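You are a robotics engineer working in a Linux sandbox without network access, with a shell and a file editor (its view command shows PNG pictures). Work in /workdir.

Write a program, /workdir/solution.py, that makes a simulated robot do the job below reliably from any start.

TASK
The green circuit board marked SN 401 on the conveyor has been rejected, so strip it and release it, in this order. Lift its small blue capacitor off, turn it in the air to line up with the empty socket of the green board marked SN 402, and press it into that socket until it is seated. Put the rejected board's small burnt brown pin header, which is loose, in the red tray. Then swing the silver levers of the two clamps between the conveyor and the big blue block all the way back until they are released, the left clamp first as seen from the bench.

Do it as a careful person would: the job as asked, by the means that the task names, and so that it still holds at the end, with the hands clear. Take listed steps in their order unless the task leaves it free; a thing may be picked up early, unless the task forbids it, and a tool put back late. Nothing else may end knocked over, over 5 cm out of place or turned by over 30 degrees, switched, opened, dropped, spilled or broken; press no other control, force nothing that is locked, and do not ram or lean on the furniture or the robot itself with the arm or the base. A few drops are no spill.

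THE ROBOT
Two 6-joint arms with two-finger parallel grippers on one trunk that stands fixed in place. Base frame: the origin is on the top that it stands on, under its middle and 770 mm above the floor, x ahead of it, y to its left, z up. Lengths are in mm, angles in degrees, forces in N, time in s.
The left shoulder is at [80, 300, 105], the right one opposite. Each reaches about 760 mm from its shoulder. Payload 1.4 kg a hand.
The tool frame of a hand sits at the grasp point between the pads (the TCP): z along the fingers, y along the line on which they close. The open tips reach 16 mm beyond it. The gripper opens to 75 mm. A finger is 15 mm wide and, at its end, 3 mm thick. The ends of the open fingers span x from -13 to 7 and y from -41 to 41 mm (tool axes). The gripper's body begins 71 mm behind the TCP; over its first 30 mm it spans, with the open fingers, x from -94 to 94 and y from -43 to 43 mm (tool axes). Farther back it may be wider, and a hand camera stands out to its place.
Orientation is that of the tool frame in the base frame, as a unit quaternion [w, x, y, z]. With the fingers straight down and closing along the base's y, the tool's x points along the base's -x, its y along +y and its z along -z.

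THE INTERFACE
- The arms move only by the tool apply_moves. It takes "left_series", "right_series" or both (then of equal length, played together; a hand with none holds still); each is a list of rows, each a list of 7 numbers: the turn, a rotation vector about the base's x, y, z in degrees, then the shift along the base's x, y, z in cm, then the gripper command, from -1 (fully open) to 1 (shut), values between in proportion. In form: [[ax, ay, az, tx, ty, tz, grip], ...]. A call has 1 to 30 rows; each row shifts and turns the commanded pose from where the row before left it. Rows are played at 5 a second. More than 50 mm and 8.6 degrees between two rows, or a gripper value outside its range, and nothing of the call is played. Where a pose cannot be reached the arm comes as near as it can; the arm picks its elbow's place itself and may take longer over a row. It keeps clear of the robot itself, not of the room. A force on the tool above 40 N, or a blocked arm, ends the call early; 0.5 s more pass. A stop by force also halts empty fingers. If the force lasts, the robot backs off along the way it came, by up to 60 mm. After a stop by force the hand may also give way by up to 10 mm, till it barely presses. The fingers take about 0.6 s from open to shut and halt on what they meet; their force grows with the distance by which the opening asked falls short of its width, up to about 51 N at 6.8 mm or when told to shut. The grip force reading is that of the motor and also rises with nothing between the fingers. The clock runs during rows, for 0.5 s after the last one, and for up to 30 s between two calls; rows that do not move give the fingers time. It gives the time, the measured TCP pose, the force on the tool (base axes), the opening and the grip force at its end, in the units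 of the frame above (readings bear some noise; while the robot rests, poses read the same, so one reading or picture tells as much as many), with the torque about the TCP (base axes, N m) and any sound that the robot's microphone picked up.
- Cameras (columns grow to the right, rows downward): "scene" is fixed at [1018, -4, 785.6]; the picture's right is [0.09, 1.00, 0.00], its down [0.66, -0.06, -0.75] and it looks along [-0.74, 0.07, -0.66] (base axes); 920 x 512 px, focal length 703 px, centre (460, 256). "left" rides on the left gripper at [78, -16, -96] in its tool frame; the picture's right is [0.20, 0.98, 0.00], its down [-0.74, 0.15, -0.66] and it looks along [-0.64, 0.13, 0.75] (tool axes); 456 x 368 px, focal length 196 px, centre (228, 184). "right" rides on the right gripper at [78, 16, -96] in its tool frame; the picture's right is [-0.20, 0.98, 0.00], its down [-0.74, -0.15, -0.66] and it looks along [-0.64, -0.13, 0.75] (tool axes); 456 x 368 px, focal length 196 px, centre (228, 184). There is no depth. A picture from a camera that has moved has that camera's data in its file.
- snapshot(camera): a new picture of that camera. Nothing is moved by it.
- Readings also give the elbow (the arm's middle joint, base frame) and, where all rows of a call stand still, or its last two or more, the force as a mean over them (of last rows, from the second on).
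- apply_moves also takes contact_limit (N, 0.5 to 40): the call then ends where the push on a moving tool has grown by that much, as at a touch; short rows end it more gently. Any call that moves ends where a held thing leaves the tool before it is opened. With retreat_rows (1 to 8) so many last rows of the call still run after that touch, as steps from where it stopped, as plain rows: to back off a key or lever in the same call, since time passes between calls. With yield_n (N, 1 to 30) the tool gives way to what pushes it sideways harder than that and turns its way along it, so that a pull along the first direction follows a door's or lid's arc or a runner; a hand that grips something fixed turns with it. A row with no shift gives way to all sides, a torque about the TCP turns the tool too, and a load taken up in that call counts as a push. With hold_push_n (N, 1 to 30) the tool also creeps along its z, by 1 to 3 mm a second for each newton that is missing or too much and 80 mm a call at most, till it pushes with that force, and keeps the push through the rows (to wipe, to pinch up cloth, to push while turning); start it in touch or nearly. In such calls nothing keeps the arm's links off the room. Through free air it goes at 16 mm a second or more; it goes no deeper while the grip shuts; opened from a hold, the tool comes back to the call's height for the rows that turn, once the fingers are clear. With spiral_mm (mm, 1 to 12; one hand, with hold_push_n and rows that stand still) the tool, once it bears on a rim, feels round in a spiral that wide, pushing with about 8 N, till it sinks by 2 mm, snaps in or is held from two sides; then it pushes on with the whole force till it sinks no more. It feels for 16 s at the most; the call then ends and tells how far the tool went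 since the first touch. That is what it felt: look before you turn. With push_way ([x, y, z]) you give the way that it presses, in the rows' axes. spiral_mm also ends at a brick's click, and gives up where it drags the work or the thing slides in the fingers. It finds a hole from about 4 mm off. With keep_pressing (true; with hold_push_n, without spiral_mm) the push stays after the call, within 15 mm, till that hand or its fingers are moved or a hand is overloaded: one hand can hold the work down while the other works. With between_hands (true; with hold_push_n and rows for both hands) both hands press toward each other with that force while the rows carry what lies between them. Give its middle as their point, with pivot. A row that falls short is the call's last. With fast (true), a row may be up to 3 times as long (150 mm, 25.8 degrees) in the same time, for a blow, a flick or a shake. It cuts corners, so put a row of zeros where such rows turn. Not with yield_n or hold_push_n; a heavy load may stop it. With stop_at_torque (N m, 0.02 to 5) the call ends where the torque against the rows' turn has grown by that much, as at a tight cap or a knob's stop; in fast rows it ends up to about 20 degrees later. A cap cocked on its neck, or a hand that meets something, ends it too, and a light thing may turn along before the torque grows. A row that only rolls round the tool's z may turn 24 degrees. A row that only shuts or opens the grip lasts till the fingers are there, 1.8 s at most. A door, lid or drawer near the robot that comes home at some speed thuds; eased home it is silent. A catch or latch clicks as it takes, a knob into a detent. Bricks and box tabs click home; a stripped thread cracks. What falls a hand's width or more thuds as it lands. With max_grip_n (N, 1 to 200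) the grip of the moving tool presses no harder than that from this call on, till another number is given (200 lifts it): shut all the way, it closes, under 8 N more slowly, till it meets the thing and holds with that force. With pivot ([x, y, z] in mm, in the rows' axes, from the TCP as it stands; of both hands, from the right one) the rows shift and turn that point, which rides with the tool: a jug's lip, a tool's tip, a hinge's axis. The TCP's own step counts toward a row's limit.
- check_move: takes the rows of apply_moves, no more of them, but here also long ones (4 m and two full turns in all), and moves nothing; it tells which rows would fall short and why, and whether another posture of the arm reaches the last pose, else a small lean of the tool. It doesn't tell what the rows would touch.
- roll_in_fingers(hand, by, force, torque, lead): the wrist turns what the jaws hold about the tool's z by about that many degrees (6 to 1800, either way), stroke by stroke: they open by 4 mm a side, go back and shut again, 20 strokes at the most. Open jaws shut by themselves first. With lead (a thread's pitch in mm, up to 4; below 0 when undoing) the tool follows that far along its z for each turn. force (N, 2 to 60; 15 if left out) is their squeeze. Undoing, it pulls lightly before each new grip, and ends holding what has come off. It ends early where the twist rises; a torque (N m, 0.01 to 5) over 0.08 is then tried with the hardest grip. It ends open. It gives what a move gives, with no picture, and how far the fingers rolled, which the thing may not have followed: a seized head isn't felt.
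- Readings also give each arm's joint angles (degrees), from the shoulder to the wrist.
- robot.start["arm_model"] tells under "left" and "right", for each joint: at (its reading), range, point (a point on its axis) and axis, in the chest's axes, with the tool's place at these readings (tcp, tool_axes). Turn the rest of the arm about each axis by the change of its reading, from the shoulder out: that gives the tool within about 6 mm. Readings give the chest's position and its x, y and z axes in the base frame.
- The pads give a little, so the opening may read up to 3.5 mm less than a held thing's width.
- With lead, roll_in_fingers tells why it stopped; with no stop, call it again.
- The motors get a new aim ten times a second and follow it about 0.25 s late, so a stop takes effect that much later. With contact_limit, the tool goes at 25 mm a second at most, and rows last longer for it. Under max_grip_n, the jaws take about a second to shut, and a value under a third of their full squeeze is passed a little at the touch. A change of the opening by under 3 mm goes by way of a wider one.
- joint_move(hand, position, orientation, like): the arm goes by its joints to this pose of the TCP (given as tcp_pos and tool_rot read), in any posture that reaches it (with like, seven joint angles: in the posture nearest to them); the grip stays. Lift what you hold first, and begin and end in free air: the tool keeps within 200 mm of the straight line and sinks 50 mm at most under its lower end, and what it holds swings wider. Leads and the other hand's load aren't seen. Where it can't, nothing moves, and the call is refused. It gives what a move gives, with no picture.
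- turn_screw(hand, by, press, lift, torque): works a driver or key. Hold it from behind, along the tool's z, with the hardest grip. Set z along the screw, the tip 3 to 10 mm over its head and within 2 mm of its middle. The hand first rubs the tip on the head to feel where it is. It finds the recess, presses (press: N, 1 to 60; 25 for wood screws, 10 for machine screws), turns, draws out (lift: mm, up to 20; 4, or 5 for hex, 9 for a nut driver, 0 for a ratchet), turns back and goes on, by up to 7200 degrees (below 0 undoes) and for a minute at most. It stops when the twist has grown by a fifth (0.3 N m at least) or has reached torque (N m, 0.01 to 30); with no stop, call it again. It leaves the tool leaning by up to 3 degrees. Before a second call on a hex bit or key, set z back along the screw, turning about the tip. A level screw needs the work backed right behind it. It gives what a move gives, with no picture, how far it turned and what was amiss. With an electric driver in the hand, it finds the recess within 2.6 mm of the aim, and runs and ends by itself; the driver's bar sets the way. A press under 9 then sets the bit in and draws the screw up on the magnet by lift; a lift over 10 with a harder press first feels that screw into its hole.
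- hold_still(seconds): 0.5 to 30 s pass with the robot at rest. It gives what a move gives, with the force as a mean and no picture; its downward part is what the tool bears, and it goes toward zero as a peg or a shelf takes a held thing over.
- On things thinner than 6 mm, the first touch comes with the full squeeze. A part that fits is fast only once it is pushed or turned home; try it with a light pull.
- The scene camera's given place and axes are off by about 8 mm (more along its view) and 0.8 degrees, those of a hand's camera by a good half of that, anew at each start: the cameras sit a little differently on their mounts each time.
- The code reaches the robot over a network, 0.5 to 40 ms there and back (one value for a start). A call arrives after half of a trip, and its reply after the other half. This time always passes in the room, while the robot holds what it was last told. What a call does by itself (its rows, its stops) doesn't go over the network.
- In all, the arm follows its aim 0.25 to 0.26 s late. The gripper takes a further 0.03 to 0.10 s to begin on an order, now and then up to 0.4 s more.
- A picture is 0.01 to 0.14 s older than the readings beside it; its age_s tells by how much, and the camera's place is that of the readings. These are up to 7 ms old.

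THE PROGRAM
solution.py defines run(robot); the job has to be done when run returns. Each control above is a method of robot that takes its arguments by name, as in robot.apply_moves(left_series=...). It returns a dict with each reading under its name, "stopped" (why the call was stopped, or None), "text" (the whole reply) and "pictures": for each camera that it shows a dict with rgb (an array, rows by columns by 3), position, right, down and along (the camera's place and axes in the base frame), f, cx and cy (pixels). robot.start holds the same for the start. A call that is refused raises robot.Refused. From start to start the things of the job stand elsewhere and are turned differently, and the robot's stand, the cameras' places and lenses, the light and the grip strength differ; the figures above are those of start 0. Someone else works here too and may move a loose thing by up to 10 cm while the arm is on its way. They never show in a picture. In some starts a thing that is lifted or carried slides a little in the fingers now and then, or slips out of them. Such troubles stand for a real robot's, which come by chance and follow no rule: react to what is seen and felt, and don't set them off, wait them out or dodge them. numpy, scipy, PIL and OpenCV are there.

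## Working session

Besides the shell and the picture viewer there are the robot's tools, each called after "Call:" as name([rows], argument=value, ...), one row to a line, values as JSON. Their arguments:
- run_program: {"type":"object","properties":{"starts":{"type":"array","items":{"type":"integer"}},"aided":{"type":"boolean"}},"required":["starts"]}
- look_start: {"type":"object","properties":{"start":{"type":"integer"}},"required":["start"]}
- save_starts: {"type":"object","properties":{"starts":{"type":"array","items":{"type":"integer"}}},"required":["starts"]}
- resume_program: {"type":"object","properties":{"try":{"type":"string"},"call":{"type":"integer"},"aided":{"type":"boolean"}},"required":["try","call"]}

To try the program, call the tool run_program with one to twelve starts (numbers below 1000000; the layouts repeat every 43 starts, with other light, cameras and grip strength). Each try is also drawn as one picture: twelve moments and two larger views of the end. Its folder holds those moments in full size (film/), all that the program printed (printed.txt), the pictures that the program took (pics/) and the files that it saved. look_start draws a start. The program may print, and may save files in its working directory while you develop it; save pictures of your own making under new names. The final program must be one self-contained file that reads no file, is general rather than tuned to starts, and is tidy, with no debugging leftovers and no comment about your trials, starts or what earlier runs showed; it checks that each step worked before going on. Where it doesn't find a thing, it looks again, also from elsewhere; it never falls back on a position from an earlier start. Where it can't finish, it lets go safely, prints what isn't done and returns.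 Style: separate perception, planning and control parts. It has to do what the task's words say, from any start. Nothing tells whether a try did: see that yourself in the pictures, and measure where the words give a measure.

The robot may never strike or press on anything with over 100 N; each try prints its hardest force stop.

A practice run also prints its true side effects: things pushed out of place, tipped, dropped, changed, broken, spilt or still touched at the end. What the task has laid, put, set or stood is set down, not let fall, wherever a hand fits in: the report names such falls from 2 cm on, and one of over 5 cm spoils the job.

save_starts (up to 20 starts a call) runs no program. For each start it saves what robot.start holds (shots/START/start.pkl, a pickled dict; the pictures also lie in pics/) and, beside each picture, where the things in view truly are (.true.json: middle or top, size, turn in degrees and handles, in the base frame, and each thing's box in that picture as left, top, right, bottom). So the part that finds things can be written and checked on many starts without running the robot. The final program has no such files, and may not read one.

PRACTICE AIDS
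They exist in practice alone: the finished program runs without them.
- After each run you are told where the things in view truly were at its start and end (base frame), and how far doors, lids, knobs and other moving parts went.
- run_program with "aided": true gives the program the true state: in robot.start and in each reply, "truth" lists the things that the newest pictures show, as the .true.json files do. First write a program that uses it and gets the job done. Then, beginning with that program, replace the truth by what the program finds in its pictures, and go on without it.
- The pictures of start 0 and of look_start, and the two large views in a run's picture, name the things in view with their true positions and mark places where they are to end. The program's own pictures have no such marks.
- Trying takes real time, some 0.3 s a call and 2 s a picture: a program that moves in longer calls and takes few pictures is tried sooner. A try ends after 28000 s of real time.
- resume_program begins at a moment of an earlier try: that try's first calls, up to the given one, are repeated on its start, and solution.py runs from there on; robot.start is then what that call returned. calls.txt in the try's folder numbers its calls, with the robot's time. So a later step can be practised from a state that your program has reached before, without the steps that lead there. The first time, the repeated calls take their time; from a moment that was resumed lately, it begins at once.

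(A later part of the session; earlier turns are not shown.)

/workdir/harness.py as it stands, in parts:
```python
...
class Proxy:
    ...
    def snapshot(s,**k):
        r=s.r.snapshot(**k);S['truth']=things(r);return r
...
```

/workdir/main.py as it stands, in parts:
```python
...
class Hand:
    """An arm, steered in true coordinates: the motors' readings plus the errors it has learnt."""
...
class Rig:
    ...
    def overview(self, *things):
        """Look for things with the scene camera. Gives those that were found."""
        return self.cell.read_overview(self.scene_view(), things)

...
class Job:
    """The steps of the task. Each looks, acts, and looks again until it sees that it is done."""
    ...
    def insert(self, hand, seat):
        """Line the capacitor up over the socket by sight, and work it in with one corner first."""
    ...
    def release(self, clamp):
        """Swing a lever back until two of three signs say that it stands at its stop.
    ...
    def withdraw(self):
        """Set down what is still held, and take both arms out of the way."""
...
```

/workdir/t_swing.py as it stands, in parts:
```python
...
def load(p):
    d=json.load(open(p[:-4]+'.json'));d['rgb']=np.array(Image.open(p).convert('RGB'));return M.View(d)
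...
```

```bash
cd /workdir && cat > probe_lever.py <<'EOF'
import sys,pickle,traceback
sys.path.insert(0,'/workdir')
import harness as H, main as M
def run(robot):
    saved = pickle.load(open('/workdir/shots/163/start.pkl','rb'))
    p = H.Proxy(robot)
    start = dict(saved); start.update({k:v for k,v in robot.start.items() if k not in ('arm_model',)})
    start['pictures'] = {c: robot.snapshot(camera=c)['pictures'][c] for c in ('scene','left','right')}
    p.start = saved
    homes = {s: M.Hand(p, s).home for s in M.SIDES}
    p.start = start
    job = M.Job(p)
    for s,h in job.rig.hands.items():
        h.home = homes[s]; h.grip = float(max(-1,1 - 2*h.opening/75))
    try:
        job.rig.overview(M.REJECTED, M.SPARE, M.TRAY, M.CAPACITOR)
        job.release('right')
        print('released')
    except Exception: print(traceback.format_exc()[-900:])
    job.withdraw()
EOF
cp probe_lever.py solution.py
```

```text
(no output)
```

Call:
resume_program(try="045_start163", call=135, aided=true)

```text
start 163: the program ran to its end; ended at 359 s after 41 calls; force stops 0; side effects: none; picture: runs/048_start163/film.png
truly, at the start (base frame, mm): blue capacitor middle [524.0, 74.0, 174.0], turned -48.0 degrees; board SN 402 socket top [288.0, 81.0, 2.0], turned 54.0 degrees; burnt pin header middle [495.0, 74.0, 162.0], turned -90.0 degrees; reject tray middle [208.0, -116.0, 16.0], turned -134.0 degrees; left swing clamp middle [594.0, 137.0, 199.0], turned to 58.0 degrees (shut 0.0, open 58.0); right swing clamp middle [594.0, 9.0, 198.0], turned to 58.0 degrees (shut 0.0, open 58.0); board carrier middle [524.0, -426.0, 156.0], turned -90.0 degrees; left clamp piston middle [568.0, 142.0, 169.0], slid to 1.6 (shut 0.0, open 4.0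); small pin header middle [625.0, -358.0, 165.0], turned -115.0 degrees; lamp switch middle [280.0, -495.0, 65.0], turned to 0.0 degrees (shut 0.0, open 90.0); small pin header middle [628.0, -382.0, 165.0], turned -68.0 degrees; circuit board middle [524.0, 74.0, 159.0], turned -90.0 degrees; board carrier middle [524.0, 74.0, 156.0], turned -90.0 degrees; small pin header middle [631.0, -406.0, 165.0], turned -71.0 degrees; small pin header middle [625.0, -430.0, 165.0], turned -74.0 degrees; small pin header middle [654.0, -362.0, 165.0], turned -77.0 degrees
truly, at the end (base frame, mm): blue capacitor middle [284.0, 78.0, 13.0], turned -126.0 degrees; board SN 402 socket top [283.0, 78.0, 2.0], turned 54.0 degrees; burnt pin header middle [211.0, -121.0, 10.0], turned -135.0 degrees; reject tray middle [208.0, -116.0, 16.0], turned -135.0 degrees; left swing clamp middle [614.0, 151.0, 199.0], turned to -0.0 degrees (shut 0.0, open 58.0); right swing clamp middle [614.0, 23.0, 198.0], turned to -0.0 degrees (shut 0.0, open 58.0); reverse button middle [195.0, -570.0, 60.0], slid to -0.0 (shut 0.0, open 3.0); main switch middle [205.0, -495.0, 65.0], turned to 90.0 degrees (shut 0.0, open 90.0); stop button middle [195.0, -630.0, 60.0], slid to -0.0 (shut 0.0, open 3.0); tester lid middle [150.0, 710.0, 94.0], turned to -0.0 degrees (shut 0.0, open 100.0); lamp switch middle [280.0, -495.0, 65.0], turned to 0.0 degrees (shut 0.0, open 90.0); forward button middle [195.0, -690.0, 60.0], slid to -0.0 (shut 0.0, open 3.0); emergency stop switch middle [215.0, -790.0, 79.0], slid to 0.0 (shut 0.0, open 8.0); measure button middle [-43.0, -640.0, 41.0], slid to -0.0 (shut 0.0, open 3.0); tester power switch middle [-5.0, 800.0, 70.0], turned to 0.0 degrees (shut 0.0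, open 90.0); board carrier middle [524.0, 609.0, 156.0], turned -90.0 degrees
truly, parts that move: left swing clamp turns from 0 (shut) to 58 (open) degrees: 58 at the start, -0 to 58 on the way, -0 at the end; right swing clamp turns from 0 (shut) to 58 (open) degrees: 58 at the start, -0 to 58 on the way, -0 at the end; left clamp piston slides from 0 (shut) to 4 (open) mm: 1.6 at the start, -0 to 1.6 on the way, -0 at the end; lamp switch turns from 0 (shut) to 90 (open) degrees: 0 at the start, 0 to 0 on the way, 0 at the end; main switch turns from 0 (shut) to 90 (open) degrees: 90 at the start, 90 to 90 on the way, 90 at the end; reverse button slides from 0 (shut) to 3 (open) mm: -0 at the start, -0 to -0 on the way, -0 at the end; stop button slides from 0 (shut) to 3 (open) mm: -0 at the start, -0 to -0 on the way, -0 at the end; forward button slides from 0 (shut) to 3 (open) mm: -0 at the start, -0 to -0 on the way, -0 at the end
released
```

```bash
cd /workdir && cp main.py solution.py && cat runs/048_start163/events.txt | cut -c1-200; grep -n "def swing_grips" -A48 src/m_plans.py; grep -n "def lever_approach" -A8 src/m_plans.py; grep -n "LEVER_OPENING\|ROD_THICKNESS\|^ROD\|^PIVOTS" src/*.py | head
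```

```text
  0.0  overview 401[524.8  94.1 157. ]/-90.1 402[285.   94.2   1.6]/53.4 tray[206.6 -99.7   0. ]/45.0 capacitor[284.1  92.6  11. ]/49.1
  0.0  release right
  0.0   lever right v1 True 0.50 n56 10.1 [0. 0. 0.] [9.4]
  0.0   locate 401 r
  0.0    prepare r
301.8     mount fit 0.63 n64 [  3.4   0.1 -10.1]/0.0
304.6     mount fit 0.61 n124 [  3.4   0.1 -10.1]/0.1
308.2     mount fit 0.68 n207 [  3.4   0.2 -10.2]/0.1
313.1     mount fit 0.75 n306 [  3.4   0.2 -10.2]/0.1
319.4       reg 402 0.90 n376 [-0.   0.7  0.6  1.9  1.9 -0.4 10.   5.9  1.7]
319.4     observe 402 v6 [282.7  78.9   1.9]/52.3
323.8       reg 402 0.89 n356 [-0.   0.6  0.1  2.6  1.7 -2.  11.1  6.5 -1.2]
323.8     observe 402 v7 [283.9  77.    1.6]/53.8
326.4       reg 402 0.89 n164 [ 0.   0.6  0.3  2.5  1.6 -2.1 11.3  6.2 -0.8]
326.4     observe tray v8 [ 205.5 -119.2    0. ]/46.0
329.6      reg 401 0.69 n310 [-0.  -0.3  0.9  2.4  1.2 -1.4 13.6  4.6 -0.9]
329.6    observe 401 v9 [533.8  86.1 155.6]/-91.7
335.9     reg 401 False [-0.  -0.3  0.9  2.4  1.2 -1.4 13.6  4.6 -0.9]
335.9   lever right v10 True 0.70 n14 10.0 [-2.6 -5.8 -4.3] [9.4]
335.9   swing_lever r right right t56 [28.9 28.9]
338.2      reg 401 False [-0.  -0.3  0.9  2.4  1.2 -1.4 13.6  4.6 -0.9]
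338.2    lever right v11 True 0.68 n15 9.7 [-1.7 -6.5 -3.4] [9.4]
341.0    settled [-1.7  0.7  0.4]
341.9    shut 8.4
344.6    pull 9 N lag 3.4
345.3    pull 14 N lag 5.8
346.0    pull 16 N lag 8.4
346.7    pull 22 N lag 11.0
347.4    pull 24 N lag 13.6
348.2    pull 28 N lag 16.3
358.7   lever right v12 True 0.38 n43 1.0 [-1.7 -6.5 -3.4] [-0.0]
358.7  withdraw
221:def swing_grips(swing, cell, clamp, angles):
222-    """The tool poses that take a lever through some angles."""
223-    headings = np.interp(angles, (0, CLAMPED), swing.headings)
224-    return [lever_grip(cell.lever(clamp, angle), heading, swing.tilt)
225-            for angle, heading in zip(angles, headings)]
226-
227-
228-def swing_ease(space_for, cell, clamp, swings):
229-    """How easily one hand makes each of some swings: from its approach to its last pull and its way back."""
230-    angles = np.linspace(cell.swings[clamp], 0, 5)
231-    grips = np.array([swing_grips(swing, cell, clamp, angles) for swing in swings])
232-
233-    def ease(series, opening, angle):
234-        space = space_for(swings[0].side, opening, clamp, [(CLAMP_ARM, cell.lever(clamp, angle))])
235-        return space.ease(np.array(series))
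236-
237-    stages = [ease(grips[:, k, None], ROD_THICKNESS, angle) for k, angle in enumerate(angles)]
238-    stages += [ease(list(map(lever_approach, grips[:, k])), LEVER_OPENING, angles[k]) for k in (0, -1)]
239-    stages += [ease(pose(18 * pull_direction(cell, clamp)) @ grips[:, -1:], ROD_THICKNESS, 0)]
240-    return np.min(stages, 0)
241-
242-
243-def plan_swing(space_for, cell, clamp, favoured):
244-    """The hand, and its lean and headings, that swing a lever all the way back most easily."""
245-    choices = list(itertools.product((-15, 0, 15, 30), (-15, 0, 15), range(40, 85, 2)))
246-    swings, eases, costs = [], [], []
247-    for side in SIDES:
248-        outward = bearing(cell.lever(clamp)[:3, 3] - space_for(side, 0).chain.foot)
249-        own = [Swing(side, (outward + last, outward + first), tilt) for first, last, tilt in choices]
250-        swings += own
251-        eases += list(swing_ease(space_for, cell, clamp, own))
252-        costs += [(abs(first) + abs(last)) / 300 + tilt / 100 - 0.3 * (side == favoured)
253-                  for first, last, tilt in choices]
254-    best = best_of(np.array(eases), np.array(costs))
255-    return None if best is None else swings[best]
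209:def lever_approach(grip):
210-    return np.array([raised(grip @ pose([0, 0, -back]), up) for back, up in ((60, 25), (25, 10), (0, 0))])
211-
212-
213-def pull_direction(cell, clamp):
214-    """The way in which a lever's end comes up against its stop."""
215-    return unit(np.cross(cell.lever(clamp, 0)[:3, :3] @ ROD, [0, 0, 1]))
216-
217-
src/b_models.py:102:PIVOTS = {"left": (93, 52, 45.5), "right": (93, -75, 43.5)}
src/b_models.py:104:ROD = turn([0, 0, -CLAMPED]) @ [0.87, 0, 0.49]
src/m_plans.py:198:ROD_THICKNESS, LEVER_OPENING = 7.0, 20.0
src/m_plans.py:237:    stages = [ease(grips[:, k, None], ROD_THICKNESS, angle) for k, angle in enumerate(angles)]
src/m_plans.py:238:    stages += [ease(list(map(lever_approach, grips[:, k])), LEVER_OPENING, angles[k]) for k in (0, -1)]
src/m_plans.py:239:    stages += [ease(pose(18 * pull_direction(cell, clamp)) @ grips[:, -1:], ROD_THICKNESS, 0)]
src/r_job.py:325:        hand.set_opening(LEVER_OPENING)
src/r_job.py:345:            if not hand.grips(ROD_THICKNESS):
src/r_job.py:353:            hand.set_opening(LEVER_OPENING)
```

```bash
cd /workdir && cmp main.py solution.py && cmp good_7.py solution.py && python -c "import ast;ast.parse(open('solution.py').read())" && wc -l solution.py
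```

```text
2137 solution.py
```

Call:
run_program(starts=[610,611,612,613,614,615,616,617,618,619,620,621])

```text
start 610: the program ran to its end; ended at 245 s after 138 calls; force stops 0; side effects: none; picture: runs/049_start610/film.png
truly, at the start (base frame, mm): blue capacitor middle [524.0, 74.0, 174.0], turned -48.0 degrees; board SN 402 socket top [211.0, 71.0, 2.0], turned -40.0 degrees; burnt pin header middle [495.0, 74.0, 162.0], turned -90.0 degrees; reject tray middle [219.0, -221.0, 16.0], turned 0.0 degrees; left swing clamp middle [594.0, 137.0, 199.0], turned to 58.0 degrees (shut 0.0, open 58.0); right swing clamp middle [594.0, 9.0, 198.0], turned to 58.0 degrees (shut 0.0, open 58.0); board carrier middle [524.0, -426.0, 156.0], turned -90.0 degrees; left clamp piston middle [568.0, 142.0, 169.0], slid to 1.6 (shut 0.0, open 4.0); small pin header middle [625.0, -358.0, 165.0], turned -115.0 degrees; lamp switch middle [280.0, -495.0, 65.0], turned to 0.0 degrees (shut 0.0, open 90.0); small pin header middle [628.0, -382.0, 165.0], turned -68.0 degrees; circuit board middle [524.0, 74.0, 159.0], turned -90.0 degrees; board carrier middle [524.0, 74.0, 156.0], turned -90.0 degrees; small pin header middle [631.0, -406.0, 165.0], turned -71.0 degrees; small pin header middle [625.0, -430.0, 165.0], turned -74.0 degrees; small pin header middle [654.0, -362.0, 165.0], turned -77.0 degrees
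truly, at the end (base frame, mm): blue capacitor middle [212.0, 65.0, 13.0], turned -40.0 degrees; board SN 402 socket top [212.0, 65.0, 2.0], turned -40.0 degrees; burnt pin header middle [220.0, -227.0, 10.0], turned -177.0 degrees; reject tray middle [219.0, -221.0, 16.0], turned 0.0 degrees; left swing clamp middle [614.0, 151.0, 199.0], turned to -0.0 degrees (shut 0.0, open 58.0); right swing clamp middle [614.0, 23.0, 198.0], turned to 0.0 degrees (shut 0.0, open 58.0); reverse button middle [195.0, -570.0, 60.0], slid to -0.0 (shut 0.0, open 3.0); stop button middle [195.0, -630.0, 60.0], slid to -0.0 (shut 0.0, open 3.0); main switch middle [205.0, -495.0, 65.0], turned to 90.0 degrees (shut 0.0, open 90.0); lamp switch middle [280.0, -495.0, 65.0], turned to 0.0 degrees (shut 0.0, open 90.0); forward button middle [195.0, -690.0, 60.0], slid to -0.0 (shut 0.0, open 3.0); emergency stop switch middle [215.0, -790.0, 79.0], slid to 0.0 (shut 0.0, open 8.0); board carrier middle [524.0, -426.0, 156.0], turned -90.0 degrees
truly, parts that move: left swing clamp turns from 0 (shut) to 58 (open) degrees: 58 at the start, -0 to 58 on the way, -0 at the end; right swing clamp turns from 0 (shut) to 58 (open) degrees: 58 at the start, -0 to 58 on the way, 0 at the end; left clamp piston slides from 0 (shut) to 4 (open) mm: 1.6 at the start, -0 to 1.6 on the way, -0 at the end; lamp switch turns from 0 (shut) to 90 (open) degrees: 0 at the start, 0 to 0 on the way, 0 at the end; main switch turns from 0 (shut) to 90 (open) degrees: 90 at the start, 90 to 90 on the way, 90 at the end; measure button slides from 0 (shut) to 3 (open) mm: -0 at the start, -0 to -0 on the way, -0 at the end; reverse button slides from 0 (shut) to 3 (open) mm: -0 at the start, -0 to -0 on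 the way, -0 at the end; stop button slides from 0 (shut) to 3 (open) mm: -0 at the start, -0 to -0 on the way, -0 at the end
All steps are done.

start 611: the program ran to its end; ended at 262 s after 142 calls; force stops 0; side effects: none; picture: runs/049_start611/film.png
truly, at the start (base frame, mm): blue capacitor middle [524.0, 74.0, 174.0], turned -48.0 degrees; board SN 402 socket top [206.0, 107.0, 2.0], turned 62.0 degrees; burnt pin header middle [495.0, 74.0, 162.0], turned -90.0 degrees; reject tray middle [230.0, -108.0, 16.0], turned -16.0 degrees; left swing clamp middle [594.0, 137.0, 199.0], turned to 58.0 degrees (shut 0.0, open 58.0); right swing clamp middle [594.0, 9.0, 198.0], turned to 58.0 degrees (shut 0.0, open 58.0); board carrier middle [524.0, -426.0, 156.0], turned -90.0 degrees; left clamp piston middle [568.0, 142.0, 169.0], slid to 1.6 (shut 0.0, open 4.0); circuit board middle [524.0, 74.0, 159.0], turned -90.0 degrees; board carrier middle [524.0, 74.0, 156.0], turned -90.0 degrees; circuit board middle [206.0, 107.0, 4.0], turned 62.0 degrees; right clamp piston middle [568.0, 15.0, 169.0], slid to 1.6 (shut 0.0, open 4.0); board carrier middle [524.0, 609.0, 156.0], turned -90.0 degrees
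truly, at the end (base frame, mm): blue capacitor middle [201.0, 102.0, 13.0], turned -119.0 degrees; board SN 402 socket top [201.0, 102.0, 2.0], turned 61.0 degrees; burnt pin header middle [230.0, -111.0, 10.0], turned -168.0 degrees; reject tray middle [230.0, -108.0, 16.0], turned -17.0 degrees; left swing clamp middle [614.0, 151.0, 199.0], turned to -0.0 degrees (shut 0.0, open 58.0); right swing clamp middle [614.0, 23.0, 198.0], turned to 0.0 degrees (shut 0.0, open 58.0); stop button middle [195.0, -630.0, 60.0], slid to -0.0 (shut 0.0, open 3.0); tester lid middle [150.0, 710.0, 94.0], turned to -0.0 degrees (shut 0.0, open 100.0); forward button middle [195.0, -690.0, 60.0], slid to -0.0 (shut 0.0, open 3.0); test button middle [-2.0, 615.0, 65.0], slid to -0.0 (shut 0.0, open 3.0); emergency stop switch middle [215.0, -790.0, 79.0], slid to 0.0 (shut 0.0, open 8.0); tester power switch middle [-5.0, 800.0, 70.0], turned to 0.0 degrees (shut 0.0, open 90.0); board carrier middle [524.0, 609.0, 156.0], turned -90.0 degrees; board tester cord middle [157.0, 936.0, 10.0]
truly, parts that move: left swing clamp turns from 0 (shut) to 58 (open) degrees: 58 at the start, -0 to 58 on the way, -0 at the end; right swing clamp turns from 0 (shut) to 58 (open) degrees: 58 at the start, -0 to 58 on the way, 0 at the end; left clamp piston slides from 0 (shut) to 4 (open) mm: 1.6 at the start, -0 to 1.6 on the way, -0 at the end; right clamp piston slides from 0 (shut) to 4 (open) mm: 1.6 at the start, -0 to 1.6 on the way, -0 at the end; tester lid turns from 0 (shut) to 100 (open) degrees: -0 at the start, -0 to -0 on the way, -0 at the end; test button slides from 0 (shut) to 3 (open) mm: -0 at the start, -0 to -0 on the way, -0 at the end; tester power switch turns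 from 0 (shut) to 90 (open) degrees: 0 at the start, 0 to 0 on the way, 0 at the end; reverse button slides from 0 (shut) to 3 (open) mm: -0 at the start, -0 to -0 on the way, -0 at the end
All steps are done.

start 612: the program ran to its end; ended at 355 s after 175 calls; force stops 0; side effects: none; picture: runs/049_start612/film.png
truly, at the start (base frame, mm): blue capacitor middle [524.0, 124.0, 174.0], turned -48.0 degrees; board SN 402 socket top [205.0, 252.0, 2.0], turned -90.0 degrees; burnt pin header middle [495.0, 124.0, 162.0], turned -90.0 degrees; reject tray middle [196.0, 29.0, 16.0], turned 82.0 degrees; left swing clamp middle [594.0, 187.0, 199.0], turned to 58.0 degrees (shut 0.0, open 58.0); right swing clamp middle [594.0, 59.0, 198.0], turned to 58.0 degrees (shut 0.0, open 58.0); board carrier middle [524.0, -376.0, 156.0], turned -90.0 degrees; left clamp piston middle [568.0, 192.0, 169.0], slid to 1.6 (shut 0.0, open 4.0); board carrier middle [524.0, 124.0, 156.0], turned -90.0 degrees; circuit board middle [524.0, 124.0, 159.0], turned -90.0 degrees; circuit board middle [205.0, 252.0, 4.0], turned -90.0 degrees; right clamp piston middle [568.0, 65.0, 169.0], slid to 1.6 (shut 0.0, open 4.0); board carrier middle [524.0, 659.0, 156.0], turned -90.0 degrees
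truly, at the end (base frame, mm): blue capacitor middle [200.0, 258.0, 13.0], turned -89.0 degrees; board SN 402 socket top [200.0, 258.0, 2.0], turned -89.0 degrees; burnt pin header middle [191.0, 27.0, 10.0], turned -69.0 degrees; reject tray middle [196.0, 29.0, 16.0], turned 82.0 degrees; left swing clamp middle [614.0, 201.0, 199.0], turned to -0.0 degrees (shut 0.0, open 58.0); right swing clamp middle [614.0, 73.0, 198.0], turned to -0.0 degrees (shut 0.0, open 58.0); forward button middle [195.0, -640.0, 60.0], slid to -0.0 (shut 0.0, open 3.0); emergency stop switch middle [215.0, -740.0, 79.0], slid to 0.0 (shut 0.0, open 8.0); tester lid middle [150.0, 760.0, 94.0], turned to -0.0 degrees (shut 0.0, open 100.0); test button middle [-2.0, 665.0, 65.0], slid to -0.0 (shut 0.0, open 3.0); board carrier middle [524.0, 659.0, 156.0], turned -90.0 degrees; tester power switch middle [-5.0, 850.0, 70.0], turned to 0.0 degrees (shut 0.0, open 90.0); circuit board middle [200.0, 258.0, 4.0], turned -89.0 degrees; board carrier middle [524.0, -376.0, 156.0], turned -90.0 degrees
truly, parts that move: left swing clamp turns from 0 (shut) to 58 (open) degrees: 58 at the start, 0 to 58 on the way, -0 at the end; right swing clamp turns from 0 (shut) to 58 (open) degrees: 58 at the start, -0 to 58 on the way, -0 at the end; left clamp piston slides from 0 (shut) to 4 (open) mm: 1.6 at the start, -0 to 1.6 on the way, -0 at the end; right clamp piston slides from 0 (shut) to 4 (open) mm: 1.6 at the start, -0 to 1.6 on the way, -0 at the end; tester lid turns from 0 (shut) to 100 (open) degrees: -0 at the start, -0 to -0 on the way, -0 at the end; tester power switch turns from 0 (shut) to 90 (open) degrees: 0 at the start, 0 to 0 on the way, 0 at the end; test button slides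 from 0 (shut) to 3 (open) mm: -0 at the start, -0 to -0 on the way, -0 at the end; stop button slides from 0 (shut) to 3 (open) mm: -0 at the start, -0 to -0 on the way, -0 at the end
All steps are done.

start 613: the program ran to its end; ended at 320 s after 158 calls; force stops 0; side effects: none; picture: runs/049_start613/film.png
truly, at the start (base frame, mm): blue capacitor middle [574.0, 24.0, 174.0], turned -48.0 degrees; board SN 402 socket top [113.0, 80.0, 2.0], turned -90.0 degrees; burnt pin header middle [545.0, 24.0, 162.0], turned -90.0 degrees; reject tray middle [241.0, -204.0, 16.0], turned -93.0 degrees; left swing clamp middle [644.0, 87.0, 199.0], turned to 58.0 degrees (shut 0.0, open 58.0); right swing clamp middle [644.0, -41.0, 198.0], turned to 58.0 degrees (shut 0.0, open 58.0); board carrier middle [574.0, -476.0, 156.0], turned -90.0 degrees; lamp switch middle [330.0, -545.0, 65.0], turned to 0.0 degrees (shut 0.0, open 90.0); main switch middle [255.0, -545.0, 65.0], turned to 90.0 degrees (shut 0.0, open 90.0); small pin header middle [675.0, -408.0, 165.0], turned -115.0 degrees; left clamp piston middle [618.0, 92.0, 169.0], slid to 1.6 (shut 0.0, open 4.0); small pin header middle [678.0, -432.0, 165.0], turned -68.0 degrees; board carrier middle [574.0, 559.0, 156.0], turned -90.0 degrees; small pin header middle [681.0, -456.0, 165.0], turned -71.0 degrees; small pin header middle [704.0, -412.0, 165.0], turned -77.0 degrees; circuit board middle [574.0, 24.0, 159.0], turned -90.0 degrees
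truly, at the end (base frame, mm): blue capacitor middle [116.0, 75.0, 13.0], turned -90.0 degrees; board SN 402 socket top [116.0, 75.0, 2.0], turned -90.0 degrees; burnt pin header middle [240.0, -205.0, 10.0], turned 1.0 degrees; reject tray middle [241.0, -204.0, 16.0], turned -93.0 degrees; left swing clamp middle [664.0, 101.0, 199.0], turned to -0.0 degrees (shut 0.0, open 58.0); right swing clamp middle [664.0, -27.0, 198.0], turned to 0.0 degrees (shut 0.0, open 58.0); tester lid middle [200.0, 660.0, 94.0], turned to -0.0 degrees (shut 0.0, open 100.0); main switch middle [255.0, -545.0, 65.0], turned to 90.0 degrees (shut 0.0, open 90.0); reverse button middle [245.0, -620.0, 60.0], slid to -0.0 (shut 0.0, open 3.0); test button middle [48.0, 565.0, 65.0], slid to -0.0 (shut 0.0, open 3.0); lamp switch middle [330.0, -545.0, 65.0], turned to 0.0 degrees (shut 0.0, open 90.0); stop button middle [245.0, -680.0, 60.0], slid to -0.0 (shut 0.0, open 3.0); forward button middle [245.0, -740.0, 60.0], slid to -0.0 (shut 0.0, open 3.0); emergency stop switch middle [265.0, -840.0, 79.0], slid to 0.0 (shut 0.0, open 8.0); board carrier middle [574.0, -476.0, 156.0], turned -90.0 degrees; board carrier middle [574.0, 559.0, 156.0], turned -90.0 degrees
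truly, parts that move: left swing clamp turns from 0 (shut) to 58 (open) degrees: 58 at the start, -0 to 58 on the way, -0 at the end; right swing clamp turns from 0 (shut) to 58 (open) degrees: 58 at the start, -0 to 58 on the way, 0 at the end; lamp switch turns from 0 (shut) to 90 (open) degrees: 0 at the start, 0 to 0 on the way, 0 at the end; main switch turns from 0 (shut) to 90 (open) degrees: 90 at the start, 90 to 90 on the way, 90 at the end; left clamp piston slides from 0 (shut) to 4 (open) mm: 1.6 at the start, -0 to 1.6 on the way, -0 at the end; tester lid turns from 0 (shut) to 100 (open) degrees: -0 at the start, -0 to -0 on the way, -0 at the end; test button slides from 0 (shut) to 3 (open) mm: -0 at the start, -0 to -0 on the way, -0 at the end; reverse button slides from 0 (shut) to 3 (open) mm: -0 at the start, -0 to -0 on the way, -0 at the end
Trying again: the burnt pin header is not where it was.
All steps are done.

start 614: the program ran to its end; ended at 234 s after 127 calls; force stops 0; side effects: none; picture: runs/049_start614/film.png
truly, at the start (base frame, mm): blue capacitor middle [574.0, 74.0, 174.0], turned -48.0 degrees; board SN 402 socket top [273.0, 132.0, 2.0], turned -22.0 degrees; burnt pin header middle [545.0, 74.0, 162.0], turned -90.0 degrees; reject tray middle [322.0, -235.0, 16.0], turned -52.0 degrees; left swing clamp middle [644.0, 137.0, 199.0], turned to 58.0 degrees (shut 0.0, open 58.0); right swing clamp middle [644.0, 9.0, 198.0], turned to 58.0 degrees (shut 0.0, open 58.0); board carrier middle [574.0, -426.0, 156.0], turned -90.0 degrees; circuit board middle [273.0, 132.0, 4.0], turned -22.0 degrees; main switch middle [255.0, -495.0, 65.0], turned to 90.0 degrees (shut 0.0, open 90.0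); left clamp piston middle [618.0, 142.0, 169.0], slid to 1.6 (shut 0.0, open 4.0); board carrier middle [574.0, 74.0, 156.0], turned -90.0 degrees; circuit board middle [574.0, 74.0, 159.0], turned -90.0 degrees; small pin header middle [675.0, -358.0, 165.0], turned -115.0 degrees; small pin header middle [678.0, -382.0, 165.0], turned -68.0 degrees; small pin header middle [681.0, -406.0, 165.0], turned -71.0 degrees; small pin header middle [675.0, -430.0, 165.0], turned -74.0 degrees
truly, at the end (base frame, mm): blue capacitor middle [278.0, 122.0, 13.0], turned -23.0 degrees; board SN 402 socket top [278.0, 123.0, 2.0], turned -23.0 degrees; burnt pin header middle [324.0, -240.0, 10.0], turned -143.0 degrees; reject tray middle [322.0, -235.0, 16.0], turned -52.0 degrees; left swing clamp middle [664.0, 151.0, 199.0], turned to 0.2 degrees (shut 0.0, open 58.0); right swing clamp middle [664.0, 23.0, 198.0], turned to 0.2 degrees (shut 0.0, open 58.0); reverse button middle [245.0, -570.0, 60.0], slid to -0.0 (shut 0.0, open 3.0); stop button middle [245.0, -630.0, 60.0], slid to -0.0 (shut 0.0, open 3.0); main switch middle [255.0, -495.0, 65.0], turned to 90.0 degrees (shut 0.0, open 90.0); forward button middle [245.0, -690.0, 60.0], slid to -0.0 (shut 0.0, open 3.0); lamp switch middle [330.0, -495.0, 65.0], turned to 0.0 degrees (shut 0.0, open 90.0); measure button middle [7.0, -640.0, 41.0], slid to -0.0 (shut 0.0, open 3.0); emergency stop switch middle [265.0, -790.0, 79.0], slid to 0.0 (shut 0.0, open 8.0); board carrier middle [574.0, -426.0, 156.0], turned -90.0 degrees
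truly, parts that move: left swing clamp turns from 0 (shut) to 58 (open) degrees: 58 at the start, 0.2 to 58 on the way, 0.2 at the end; right swing clamp turns from 0 (shut) to 58 (open) degrees: 58 at the start, -0 to 58 on the way, 0.2 at the end; main switch turns from 0 (shut) to 90 (open) degrees: 90 at the start, 90 to 90 on the way, 90 at the end; left clamp piston slides from 0 (shut) to 4 (open) mm: 1.6 at the start, -0 to 1.6 on the way, -0 at the end; reverse button slides from 0 (shut) to 3 (open) mm: -0 at the start, -0 to -0 on the way, -0 at the end; measure button slides from 0 (shut) to 3 (open) mm: -0 at the start, -0 to -0 on the way, -0 at the end; stop button slides from 0 (shut) to 3 (open) mm: -0 at the start, -0 to -0 on the way, -0 at the end; forward button slides from 0 (shut) to 3 (open) mm: -0 at the start, -0 to -0 on the way, -0 at the end
All steps are done.

start 615: the program ran to its end; ended at 270 s after 144 calls; force stops 0; side effects: none; picture: runs/049_start615/film.png
truly, at the start (base frame, mm): blue capacitor middle [524.0, 24.0, 174.0], turned -48.0 degrees; board SN 402 socket top [285.0, 193.0, 2.0], turned -92.0 degrees; burnt pin header middle [495.0, 24.0, 162.0], turned -90.0 degrees; reject tray middle [262.0, -76.0, 16.0], turned 41.0 degrees; left swing clamp middle [594.0, 87.0, 199.0], turned to 58.0 degrees (shut 0.0, open 58.0); right swing clamp middle [594.0, -41.0, 198.0], turned to 58.0 degrees (shut 0.0, open 58.0); circuit board middle [285.0, 193.0, 4.0], turned -92.0 degrees; board carrier middle [524.0, -476.0, 156.0], turned -90.0 degrees; board carrier middle [524.0, 559.0, 156.0], turned -90.0 degrees; circuit board middle [524.0, 24.0, 159.0], turned -90.0 degrees; board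 carrier middle [524.0, 24.0, 156.0], turned -90.0 degrees; tester lid middle [150.0, 660.0, 94.0], turned to -0.0 degrees (shut 0.0, open 100.0)
truly, at the end (base frame, mm): blue capacitor middle [282.0, 186.0, 13.0], turned -92.0 degrees; board SN 402 socket top [281.0, 186.0, 2.0], turned -92.0 degrees; burnt pin header middle [264.0, -82.0, 10.0], turned -139.0 degrees; reject tray middle [262.0, -76.0, 16.0], turned 40.0 degrees; left swing clamp middle [614.0, 101.0, 199.0], turned to -0.0 degrees (shut 0.0, open 58.0); right swing clamp middle [614.0, -27.0, 198.0], turned to 0.0 degrees (shut 0.0, open 58.0); tester lid middle [150.0, 660.0, 94.0], turned to -0.0 degrees (shut 0.0, open 100.0); stop button middle [195.0, -680.0, 60.0], slid to -0.0 (shut 0.0, open 3.0); forward button middle [195.0, -740.0, 60.0], slid to -0.0 (shut 0.0, open 3.0); test button middle [-2.0, 565.0, 65.0], slid to -0.0 (shut 0.0, open 3.0); emergency stop switch middle [215.0, -840.0, 79.0], slid to 0.0 (shut 0.0, open 8.0); board carrier middle [524.0, 559.0, 156.0], turned -90.0 degrees
truly, parts that move: left swing clamp turns from 0 (shut) to 58 (open) degrees: 58 at the start, -0 to 58 on the way, -0 at the end; right swing clamp turns from 0 (shut) to 58 (open) degrees: 58 at the start, -0 to 58 on the way, 0 at the end; tester lid turns from 0 (shut) to 100 (open) degrees: -0 at the start, -0 to -0 on the way, -0 at the end; test button slides from 0 (shut) to 3 (open) mm: -0 at the start, -0 to -0 on the way, -0 at the end; right socket contact slides from 0 (shut) to 2 (open) mm: -0 at the start, -0 to -0 on the way, -0 at the end; right clamp piston slides from 0 (shut) to 4 (open) mm: 1.6 at the start, 1.6 to 1.6 on the way, 1.6 at the end; left clamp piston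 slides from 0 (shut) to 4 (open) mm: 1.6 at the start, -0 to 1.6 on the way, -0 at the end; lamp switch turns from 0 (shut) to 90 (open) degrees: 0 at the start, 0 to 0 on the way, 0 at the end
All steps are done.

start 616: the program ran to its end; ended at 245 s after 136 calls; force stops 0; side effects: none; picture: runs/049_start616/film.png
truly, at the start (base frame, mm): blue capacitor middle [574.0, 74.0, 174.0], turned -48.0 degrees; board SN 402 socket top [306.0, 130.0, 2.0], turned -18.0 degrees; burnt pin header middle [545.0, 74.0, 162.0], turned -90.0 degrees; reject tray middle [305.0, -181.0, 16.0], turned -20.0 degrees; left swing clamp middle [644.0, 137.0, 199.0], turned to 58.0 degrees (shut 0.0, open 58.0); right swing clamp middle [644.0, 9.0, 198.0], turned to 58.0 degrees (shut 0.0, open 58.0); board carrier middle [574.0, -426.0, 156.0], turned -90.0 degrees; lamp switch middle [330.0, -495.0, 65.0], turned to 0.0 degrees (shut 0.0, open 90.0); circuit board middle [306.0, 130.0, 4.0], turned -18.0 degrees; main switch middle [255.0, -495.0, 65.0], turned to 90.0 degrees (shut 0.0, open 90.0); left clamp piston middle [618.0, 142.0, 169.0], slid to 1.6 (shut 0.0, open 4.0); board carrier middle [574.0, 74.0, 156.0], turned -90.0 degrees; circuit board middle [574.0, 74.0, 159.0], turned -90.0 degrees; board carrier middle [574.0, 609.0, 156.0], turned -90.0 degrees; right clamp piston middle [618.0, 15.0, 169.0], slid to 1.6 (shut 0.0, open 4.0)
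truly, at the end (base frame, mm): blue capacitor middle [310.0, 124.0, 13.0], turned -19.0 degrees; board SN 402 socket top [310.0, 124.0, 2.0], turned -18.0 degrees; burnt pin header middle [304.0, -186.0, 10.0], turned 160.0 degrees; reject tray middle [305.0, -181.0, 16.0], turned -20.0 degrees; left swing clamp middle [664.0, 151.0, 199.0], turned to 0.6 degrees (shut 0.0, open 58.0); right swing clamp middle [664.0, 23.0, 198.0], turned to 0.5 degrees (shut 0.0, open 58.0); stop button middle [245.0, -630.0, 60.0], slid to -0.0 (shut 0.0, open 3.0); main switch middle [255.0, -495.0, 65.0], turned to 90.0 degrees (shut 0.0, open 90.0); tester lid middle [200.0, 710.0, 94.0], turned to -0.0 degrees (shut 0.0, open 100.0); test button middle [48.0, 615.0, 65.0], slid to -0.0 (shut 0.0, open 3.0); forward button middle [245.0, -690.0, 60.0], slid to -0.0 (shut 0.0, open 3.0); lamp switch middle [330.0, -495.0, 65.0], turned to 0.0 degrees (shut 0.0, open 90.0); emergency stop switch middle [265.0, -790.0, 79.0], slid to 0.0 (shut 0.0, open 8.0); tester power switch middle [45.0, 800.0, 70.0], turned to 0.0 degrees (shut 0.0, open 90.0); board carrier middle [574.0, 609.0, 156.0], turned -90.0 degrees; board carrier middle [574.0, -426.0, 156.0], turned -90.0 degrees
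truly, parts that move: left swing clamp turns from 0 (shut) to 58 (open) degrees: 58 at the start, 0.6 to 58 on the way, 0.6 at the end; right swing clamp turns from 0 (shut) to 58 (open) degrees: 58 at the start, -0 to 58 on the way, 0.5 at the end; lamp switch turns from 0 (shut) to 90 (open) degrees: 0 at the start, 0 to 0 on the way, 0 at the end; main switch turns from 0 (shut) to 90 (open) degrees: 90 at the start, 90 to 90 on the way, 90 at the end; left clamp piston slides from 0 (shut) to 4 (open) mm: 1.6 at the start, -0 to 1.6 on the way, -0 at the end; right clamp piston slides from 0 (shut) to 4 (open) mm: 1.6 at the start, -0 to 1.6 on the way, -0 at the end; tester lid turns from 0 (shut) to 100 (open) degrees: -0 at the start, -0 to -0 on the way, -0 at the end; tester power switch turns from 0 (shut) to 90 (open) degrees: 0 at the start, 0 to 0 on the way, 0 at the end
All steps are done.

start 617: the program ran to its end; ended at 345 s after 161 calls; force stops 0; side effects: none; picture: runs/049_start617/film.png
truly, at the start (base frame, mm): blue capacitor middle [574.0, 74.0, 174.0], turned -48.0 degrees; board SN 402 socket top [99.0, 130.0, 2.0], turned -90.0 degrees; burnt pin header middle [545.0, 74.0, 162.0], turned -90.0 degrees; reject tray middle [247.0, -74.0, 16.0], turned 27.0 degrees; left swing clamp middle [644.0, 137.0, 199.0], turned to 58.0 degrees (shut 0.0, open 58.0); right swing clamp middle [644.0, 9.0, 198.0], turned to 58.0 degrees (shut 0.0, open 58.0); board carrier middle [574.0, -426.0, 156.0], turned -90.0 degrees; lamp switch middle [330.0, -495.0, 65.0], turned to 0.0 degrees (shut 0.0, open 90.0); main switch middle [255.0, -495.0, 65.0], turned to 90.0 degrees (shut 0.0, open 90.0); left clamp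 piston middle [618.0, 142.0, 169.0], slid to 1.6 (shut 0.0, open 4.0); board carrier middle [574.0, 74.0, 156.0], turned -90.0 degrees; circuit board middle [574.0, 74.0, 159.0], turned -90.0 degrees; board carrier middle [574.0, 609.0, 156.0], turned -90.0 degrees; circuit board middle [99.0, 130.0, 4.0], turned -90.0 degrees
truly, at the end (base frame, mm): blue capacitor middle [103.0, 136.0, 13.0], turned -90.0 degrees; board SN 402 socket top [103.0, 136.0, 2.0], turned -90.0 degrees; burnt pin header middle [289.0, 13.0, 10.0], turned -154.0 degrees; reject tray middle [285.0, 12.0, 16.0], turned 29.0 degrees; left swing clamp middle [664.0, 151.0, 199.0], turned to 0.5 degrees (shut 0.0, open 58.0); right swing clamp middle [664.0, 23.0, 198.0], turned to 0.1 degrees (shut 0.0, open 58.0); tester lid middle [200.0, 710.0, 94.0], turned to -0.0 degrees (shut 0.0, open 100.0); stop button middle [245.0, -630.0, 60.0], slid to -0.0 (shut 0.0, open 3.0); main switch middle [255.0, -495.0, 65.0], turned to 90.0 degrees (shut 0.0, open 90.0); test button middle [48.0, 615.0, 65.0], slid to -0.0 (shut 0.0, open 3.0); forward button middle [245.0, -690.0, 60.0], slid to -0.0 (shut 0.0, open 3.0); lamp switch middle [330.0, -495.0, 65.0], turned to 0.0 degrees (shut 0.0, open 90.0); emergency stop switch middle [265.0, -790.0, 79.0], slid to 0.0 (shut 0.0, open 8.0); tester power switch middle [45.0, 800.0, 70.0], turned to 0.0 degrees (shut 0.0, open 90.0); board carrier middle [574.0, 609.0, 156.0], turned -90.0 degrees; board carrier middle [574.0, -426.0, 156.0], turned -90.0 degrees
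truly, parts that move: left swing clamp turns from 0 (shut) to 58 (open) degrees: 58 at the start, 0.5 to 58 on the way, 0.5 at the end; right swing clamp turns from 0 (shut) to 58 (open) degrees: 58 at the start, -0 to 58 on the way, 0.1 at the end; lamp switch turns from 0 (shut) to 90 (open) degrees: 0 at the start, 0 to 0 on the way, 0 at the end; main switch turns from 0 (shut) to 90 (open) degrees: 90 at the start, 90 to 90 on the way, 90 at the end; left clamp piston slides from 0 (shut) to 4 (open) mm: 1.6 at the start, -0 to 1.6 on the way, -0 at the end; tester lid turns from 0 (shut) to 100 (open) degrees: -0 at the start, -0 to -0 on the way, -0 at the end; tester power switch turns from 0 (shut) to 90 (open) degrees: 0 at the start, 0 to 0 on the way, 0 at the end; test button slides from 0 (shut) to 3 (open) mm: -0 at the start, -0 to -0 on the way, -0 at the end
Trying again: the capacitor has missed the socket.
All steps are done.

start 618: the program ran to its end; ended at 278 s after 143 calls; force stops 0; side effects: none; picture: runs/049_start618/film.png
truly, at the start (base frame, mm): blue capacitor middle [574.0, 74.0, 174.0], turned -48.0 degrees; board SN 402 socket top [311.0, 144.0, 2.0], turned 51.0 degrees; burnt pin header middle [545.0, 74.0, 162.0], turned -90.0 degrees; reject tray middle [272.0, -114.0, 16.0], turned -122.0 degrees; left swing clamp middle [644.0, 137.0, 199.0], turned to 58.0 degrees (shut 0.0, open 58.0); right swing clamp middle [644.0, 9.0, 198.0], turned to 58.0 degrees (shut 0.0, open 58.0); board carrier middle [574.0, -426.0, 156.0], turned -90.0 degrees; circuit board middle [311.0, 144.0, 4.0], turned 51.0 degrees; lamp switch middle [330.0, -495.0, 65.0], turned to 0.0 degrees (shut 0.0, open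 90.0); left clamp piston middle [618.0, 142.0, 169.0], slid to 1.6 (shut 0.0, open 4.0); small pin header middle [675.0, -358.0, 165.0], turned -115.0 degrees; board carrier middle [574.0, 74.0, 156.0], turned -90.0 degrees; circuit board middle [574.0, 74.0, 159.0], turned -90.0 degrees; small pin header middle [678.0, -382.0, 165.0], turned -68.0 degrees; small pin header middle [681.0, -406.0, 165.0], turned -71.0 degrees; small pin header middle [675.0, -430.0, 165.0], turned -74.0 degrees
truly, at the end (base frame, mm): blue capacitor middle [313.0, 151.0, 13.0], turned 51.0 degrees; board SN 402 socket top [313.0, 151.0, 2.0], turned 51.0 degrees; burnt pin header middle [275.0, -118.0, 10.0], turned -120.0 degrees; reject tray middle [272.0, -114.0, 16.0], turned -122.0 degrees; left swing clamp middle [664.0, 151.0, 199.0], turned to 0.1 degrees (shut 0.0, open 58.0); right swing clamp middle [664.0, 23.0, 198.0], turned to -0.0 degrees (shut 0.0, open 58.0); reverse button middle [245.0, -570.0, 60.0], slid to -0.0 (shut 0.0, open 3.0); stop button middle [245.0, -630.0, 60.0], slid to -0.0 (shut 0.0, open 3.0); main switch middle [255.0, -495.0, 65.0], turned to 90.0 degrees (shut 0.0, open 90.0); forward button middle [245.0, -690.0, 60.0], slid to -0.0 (shut 0.0, open 3.0); lamp switch middle [330.0, -495.0, 65.0], turned to 0.0 degrees (shut 0.0, open 90.0); emergency stop switch middle [265.0, -790.0, 79.0], slid to 0.0 (shut 0.0, open 8.0); measure button middle [7.0, -640.0, 41.0], slid to -0.0 (shut 0.0, open 3.0); board carrier middle [574.0, 609.0, 156.0], turned -90.0 degrees; board carrier middle [574.0, -426.0, 156.0], turned -90.0 degrees
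truly, parts that move: left swing clamp turns from 0 (shut) to 58 (open) degrees: 58 at the start, 0.1 to 58 on the way, 0.1 at the end; right swing clamp turns from 0 (shut) to 58 (open) degrees: 58 at the start, 0 to 58 on the way, -0 at the end; lamp switch turns from 0 (shut) to 90 (open) degrees: 0 at the start, 0 to 0 on the way, 0 at the end; left clamp piston slides from 0 (shut) to 4 (open) mm: 1.6 at the start, -0 to 1.6 on the way, -0 at the end; reverse button slides from 0 (shut) to 3 (open) mm: -0 at the start, -0 to -0 on the way, -0 at the end; stop button slides from 0 (shut) to 3 (open) mm: -0 at the start, -0 to -0 on the way, -0 at the end; forward button slides from 0 (shut) to 3 (open) mm: -0 at the start, -0 to -0 on the way, -0 at the end; emergency stop switch slides from 0 (shut) to 8 (open) mm: 0 at the start, 0 to 0 on the way, 0 at the end
Trying again: the burnt pin header is not where it was.
All steps are done.

start 619: the program ran to its end; ended at 268 s after 146 calls; force stops 0; side effects: none; picture: runs/049_start619/film.png
truly, at the start (base frame, mm): blue capacitor middle [574.0, 124.0, 174.0], turned -48.0 degrees; board SN 402 socket top [324.0, 147.0, 2.0], turned 169.0 degrees; burnt pin header middle [545.0, 124.0, 162.0], turned -90.0 degrees; reject tray middle [251.0, -246.0, 16.0], turned 109.0 degrees; left swing clamp middle [644.0, 187.0, 199.0], turned to 58.0 degrees (shut 0.0, open 58.0); right swing clamp middle [644.0, 59.0, 198.0], turned to 58.0 degrees (shut 0.0, open 58.0); lamp switch middle [330.0, -445.0, 65.0], turned to 0.0 degrees (shut 0.0, open 90.0); board carrier middle [574.0, -376.0, 156.0], turned -90.0 degrees; left socket contact middle [350.0, 142.0, 4.0], slid to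 -0.0 (shut 0.0, open 2.0); circuit board middle [324.0, 147.0, 4.0], turned 169.0 degrees; main switch middle [255.0, -445.0, 65.0], turned to 90.0 degrees (shut 0.0, open 90.0); board carrier middle [574.0, 124.0, 156.0], turned -90.0 degrees; circuit board middle [574.0, 124.0, 159.0], turned -90.0 degrees; small pin header middle [675.0, -308.0, 165.0], turned -115.0 degrees; small pin header middle [678.0, -332.0, 165.0], turned -68.0 degrees; small pin header middle [681.0, -356.0, 165.0], turned -71.0 degrees
truly, at the end (base frame, mm): blue capacitor middle [330.0, 141.0, 13.0], turned -12.0 degrees; board SN 402 socket top [330.0, 141.0, 2.0], turned 168.0 degrees; burnt pin header middle [255.0, -247.0, 10.0], turned 167.0 degrees; reject tray middle [251.0, -246.0, 16.0], turned 109.0 degrees; left swing clamp middle [664.0, 201.0, 199.0], turned to 0.4 degrees (shut 0.0, open 58.0); right swing clamp middle [664.0, 73.0, 198.0], turned to 0.0 degrees (shut 0.0, open 58.0); stop button middle [245.0, -580.0, 60.0], slid to -0.0 (shut 0.0, open 3.0); reverse button middle [245.0, -520.0, 60.0], slid to -0.0 (shut 0.0, open 3.0); forward button middle [245.0, -640.0, 60.0], slid to -0.0 (shut 0.0, open 3.0); main switch middle [255.0, -445.0, 65.0], turned to 90.0 degrees (shut 0.0, open 90.0); emergency stop switch middle [265.0, -740.0, 79.0], slid to 0.0 (shut 0.0, open 8.0); lamp switch middle [330.0, -445.0, 65.0], turned to 0.0 degrees (shut 0.0, open 90.0); measure button middle [7.0, -590.0, 41.0], slid to -0.0 (shut 0.0, open 3.0)
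truly, parts that move: left swing clamp turns from 0 (shut) to 58 (open) degrees: 58 at the start, 0.4 to 58 on the way, 0.4 at the end; right swing clamp turns from 0 (shut) to 58 (open) degrees: 58 at the start, 0 to 58 on the way, 0 at the end; lamp switch turns from 0 (shut) to 90 (open) degrees: 0 at the start, 0 to 0 on the way, 0 at the end; left socket contact slides from 0 (shut) to 2 (open) mm: -0 at the start, -0 to -0 on the way, -0 at the end; main switch turns from 0 (shut) to 90 (open) degrees: 90 at the start, 90 to 90 on the way, 90 at the end; emergency stop switch slides from 0 (shut) to 8 (open) mm: 0 at the start, 0 to 0 on the way, 0 at the end; measure button slides from 0 (shut) to 3 (open) mm: -0 at the start, -0 to -0 on the way, -0 at the end; stop button slides from 0 (shut) to 3 (open) mm: -0 at the start, -0 to -0 on the way, -0 at the end
All steps are done.

start 620: the program ran to its end; ended at 247 s after 135 calls; force stops 0; side effects: none; picture: runs/049_start620/film.png
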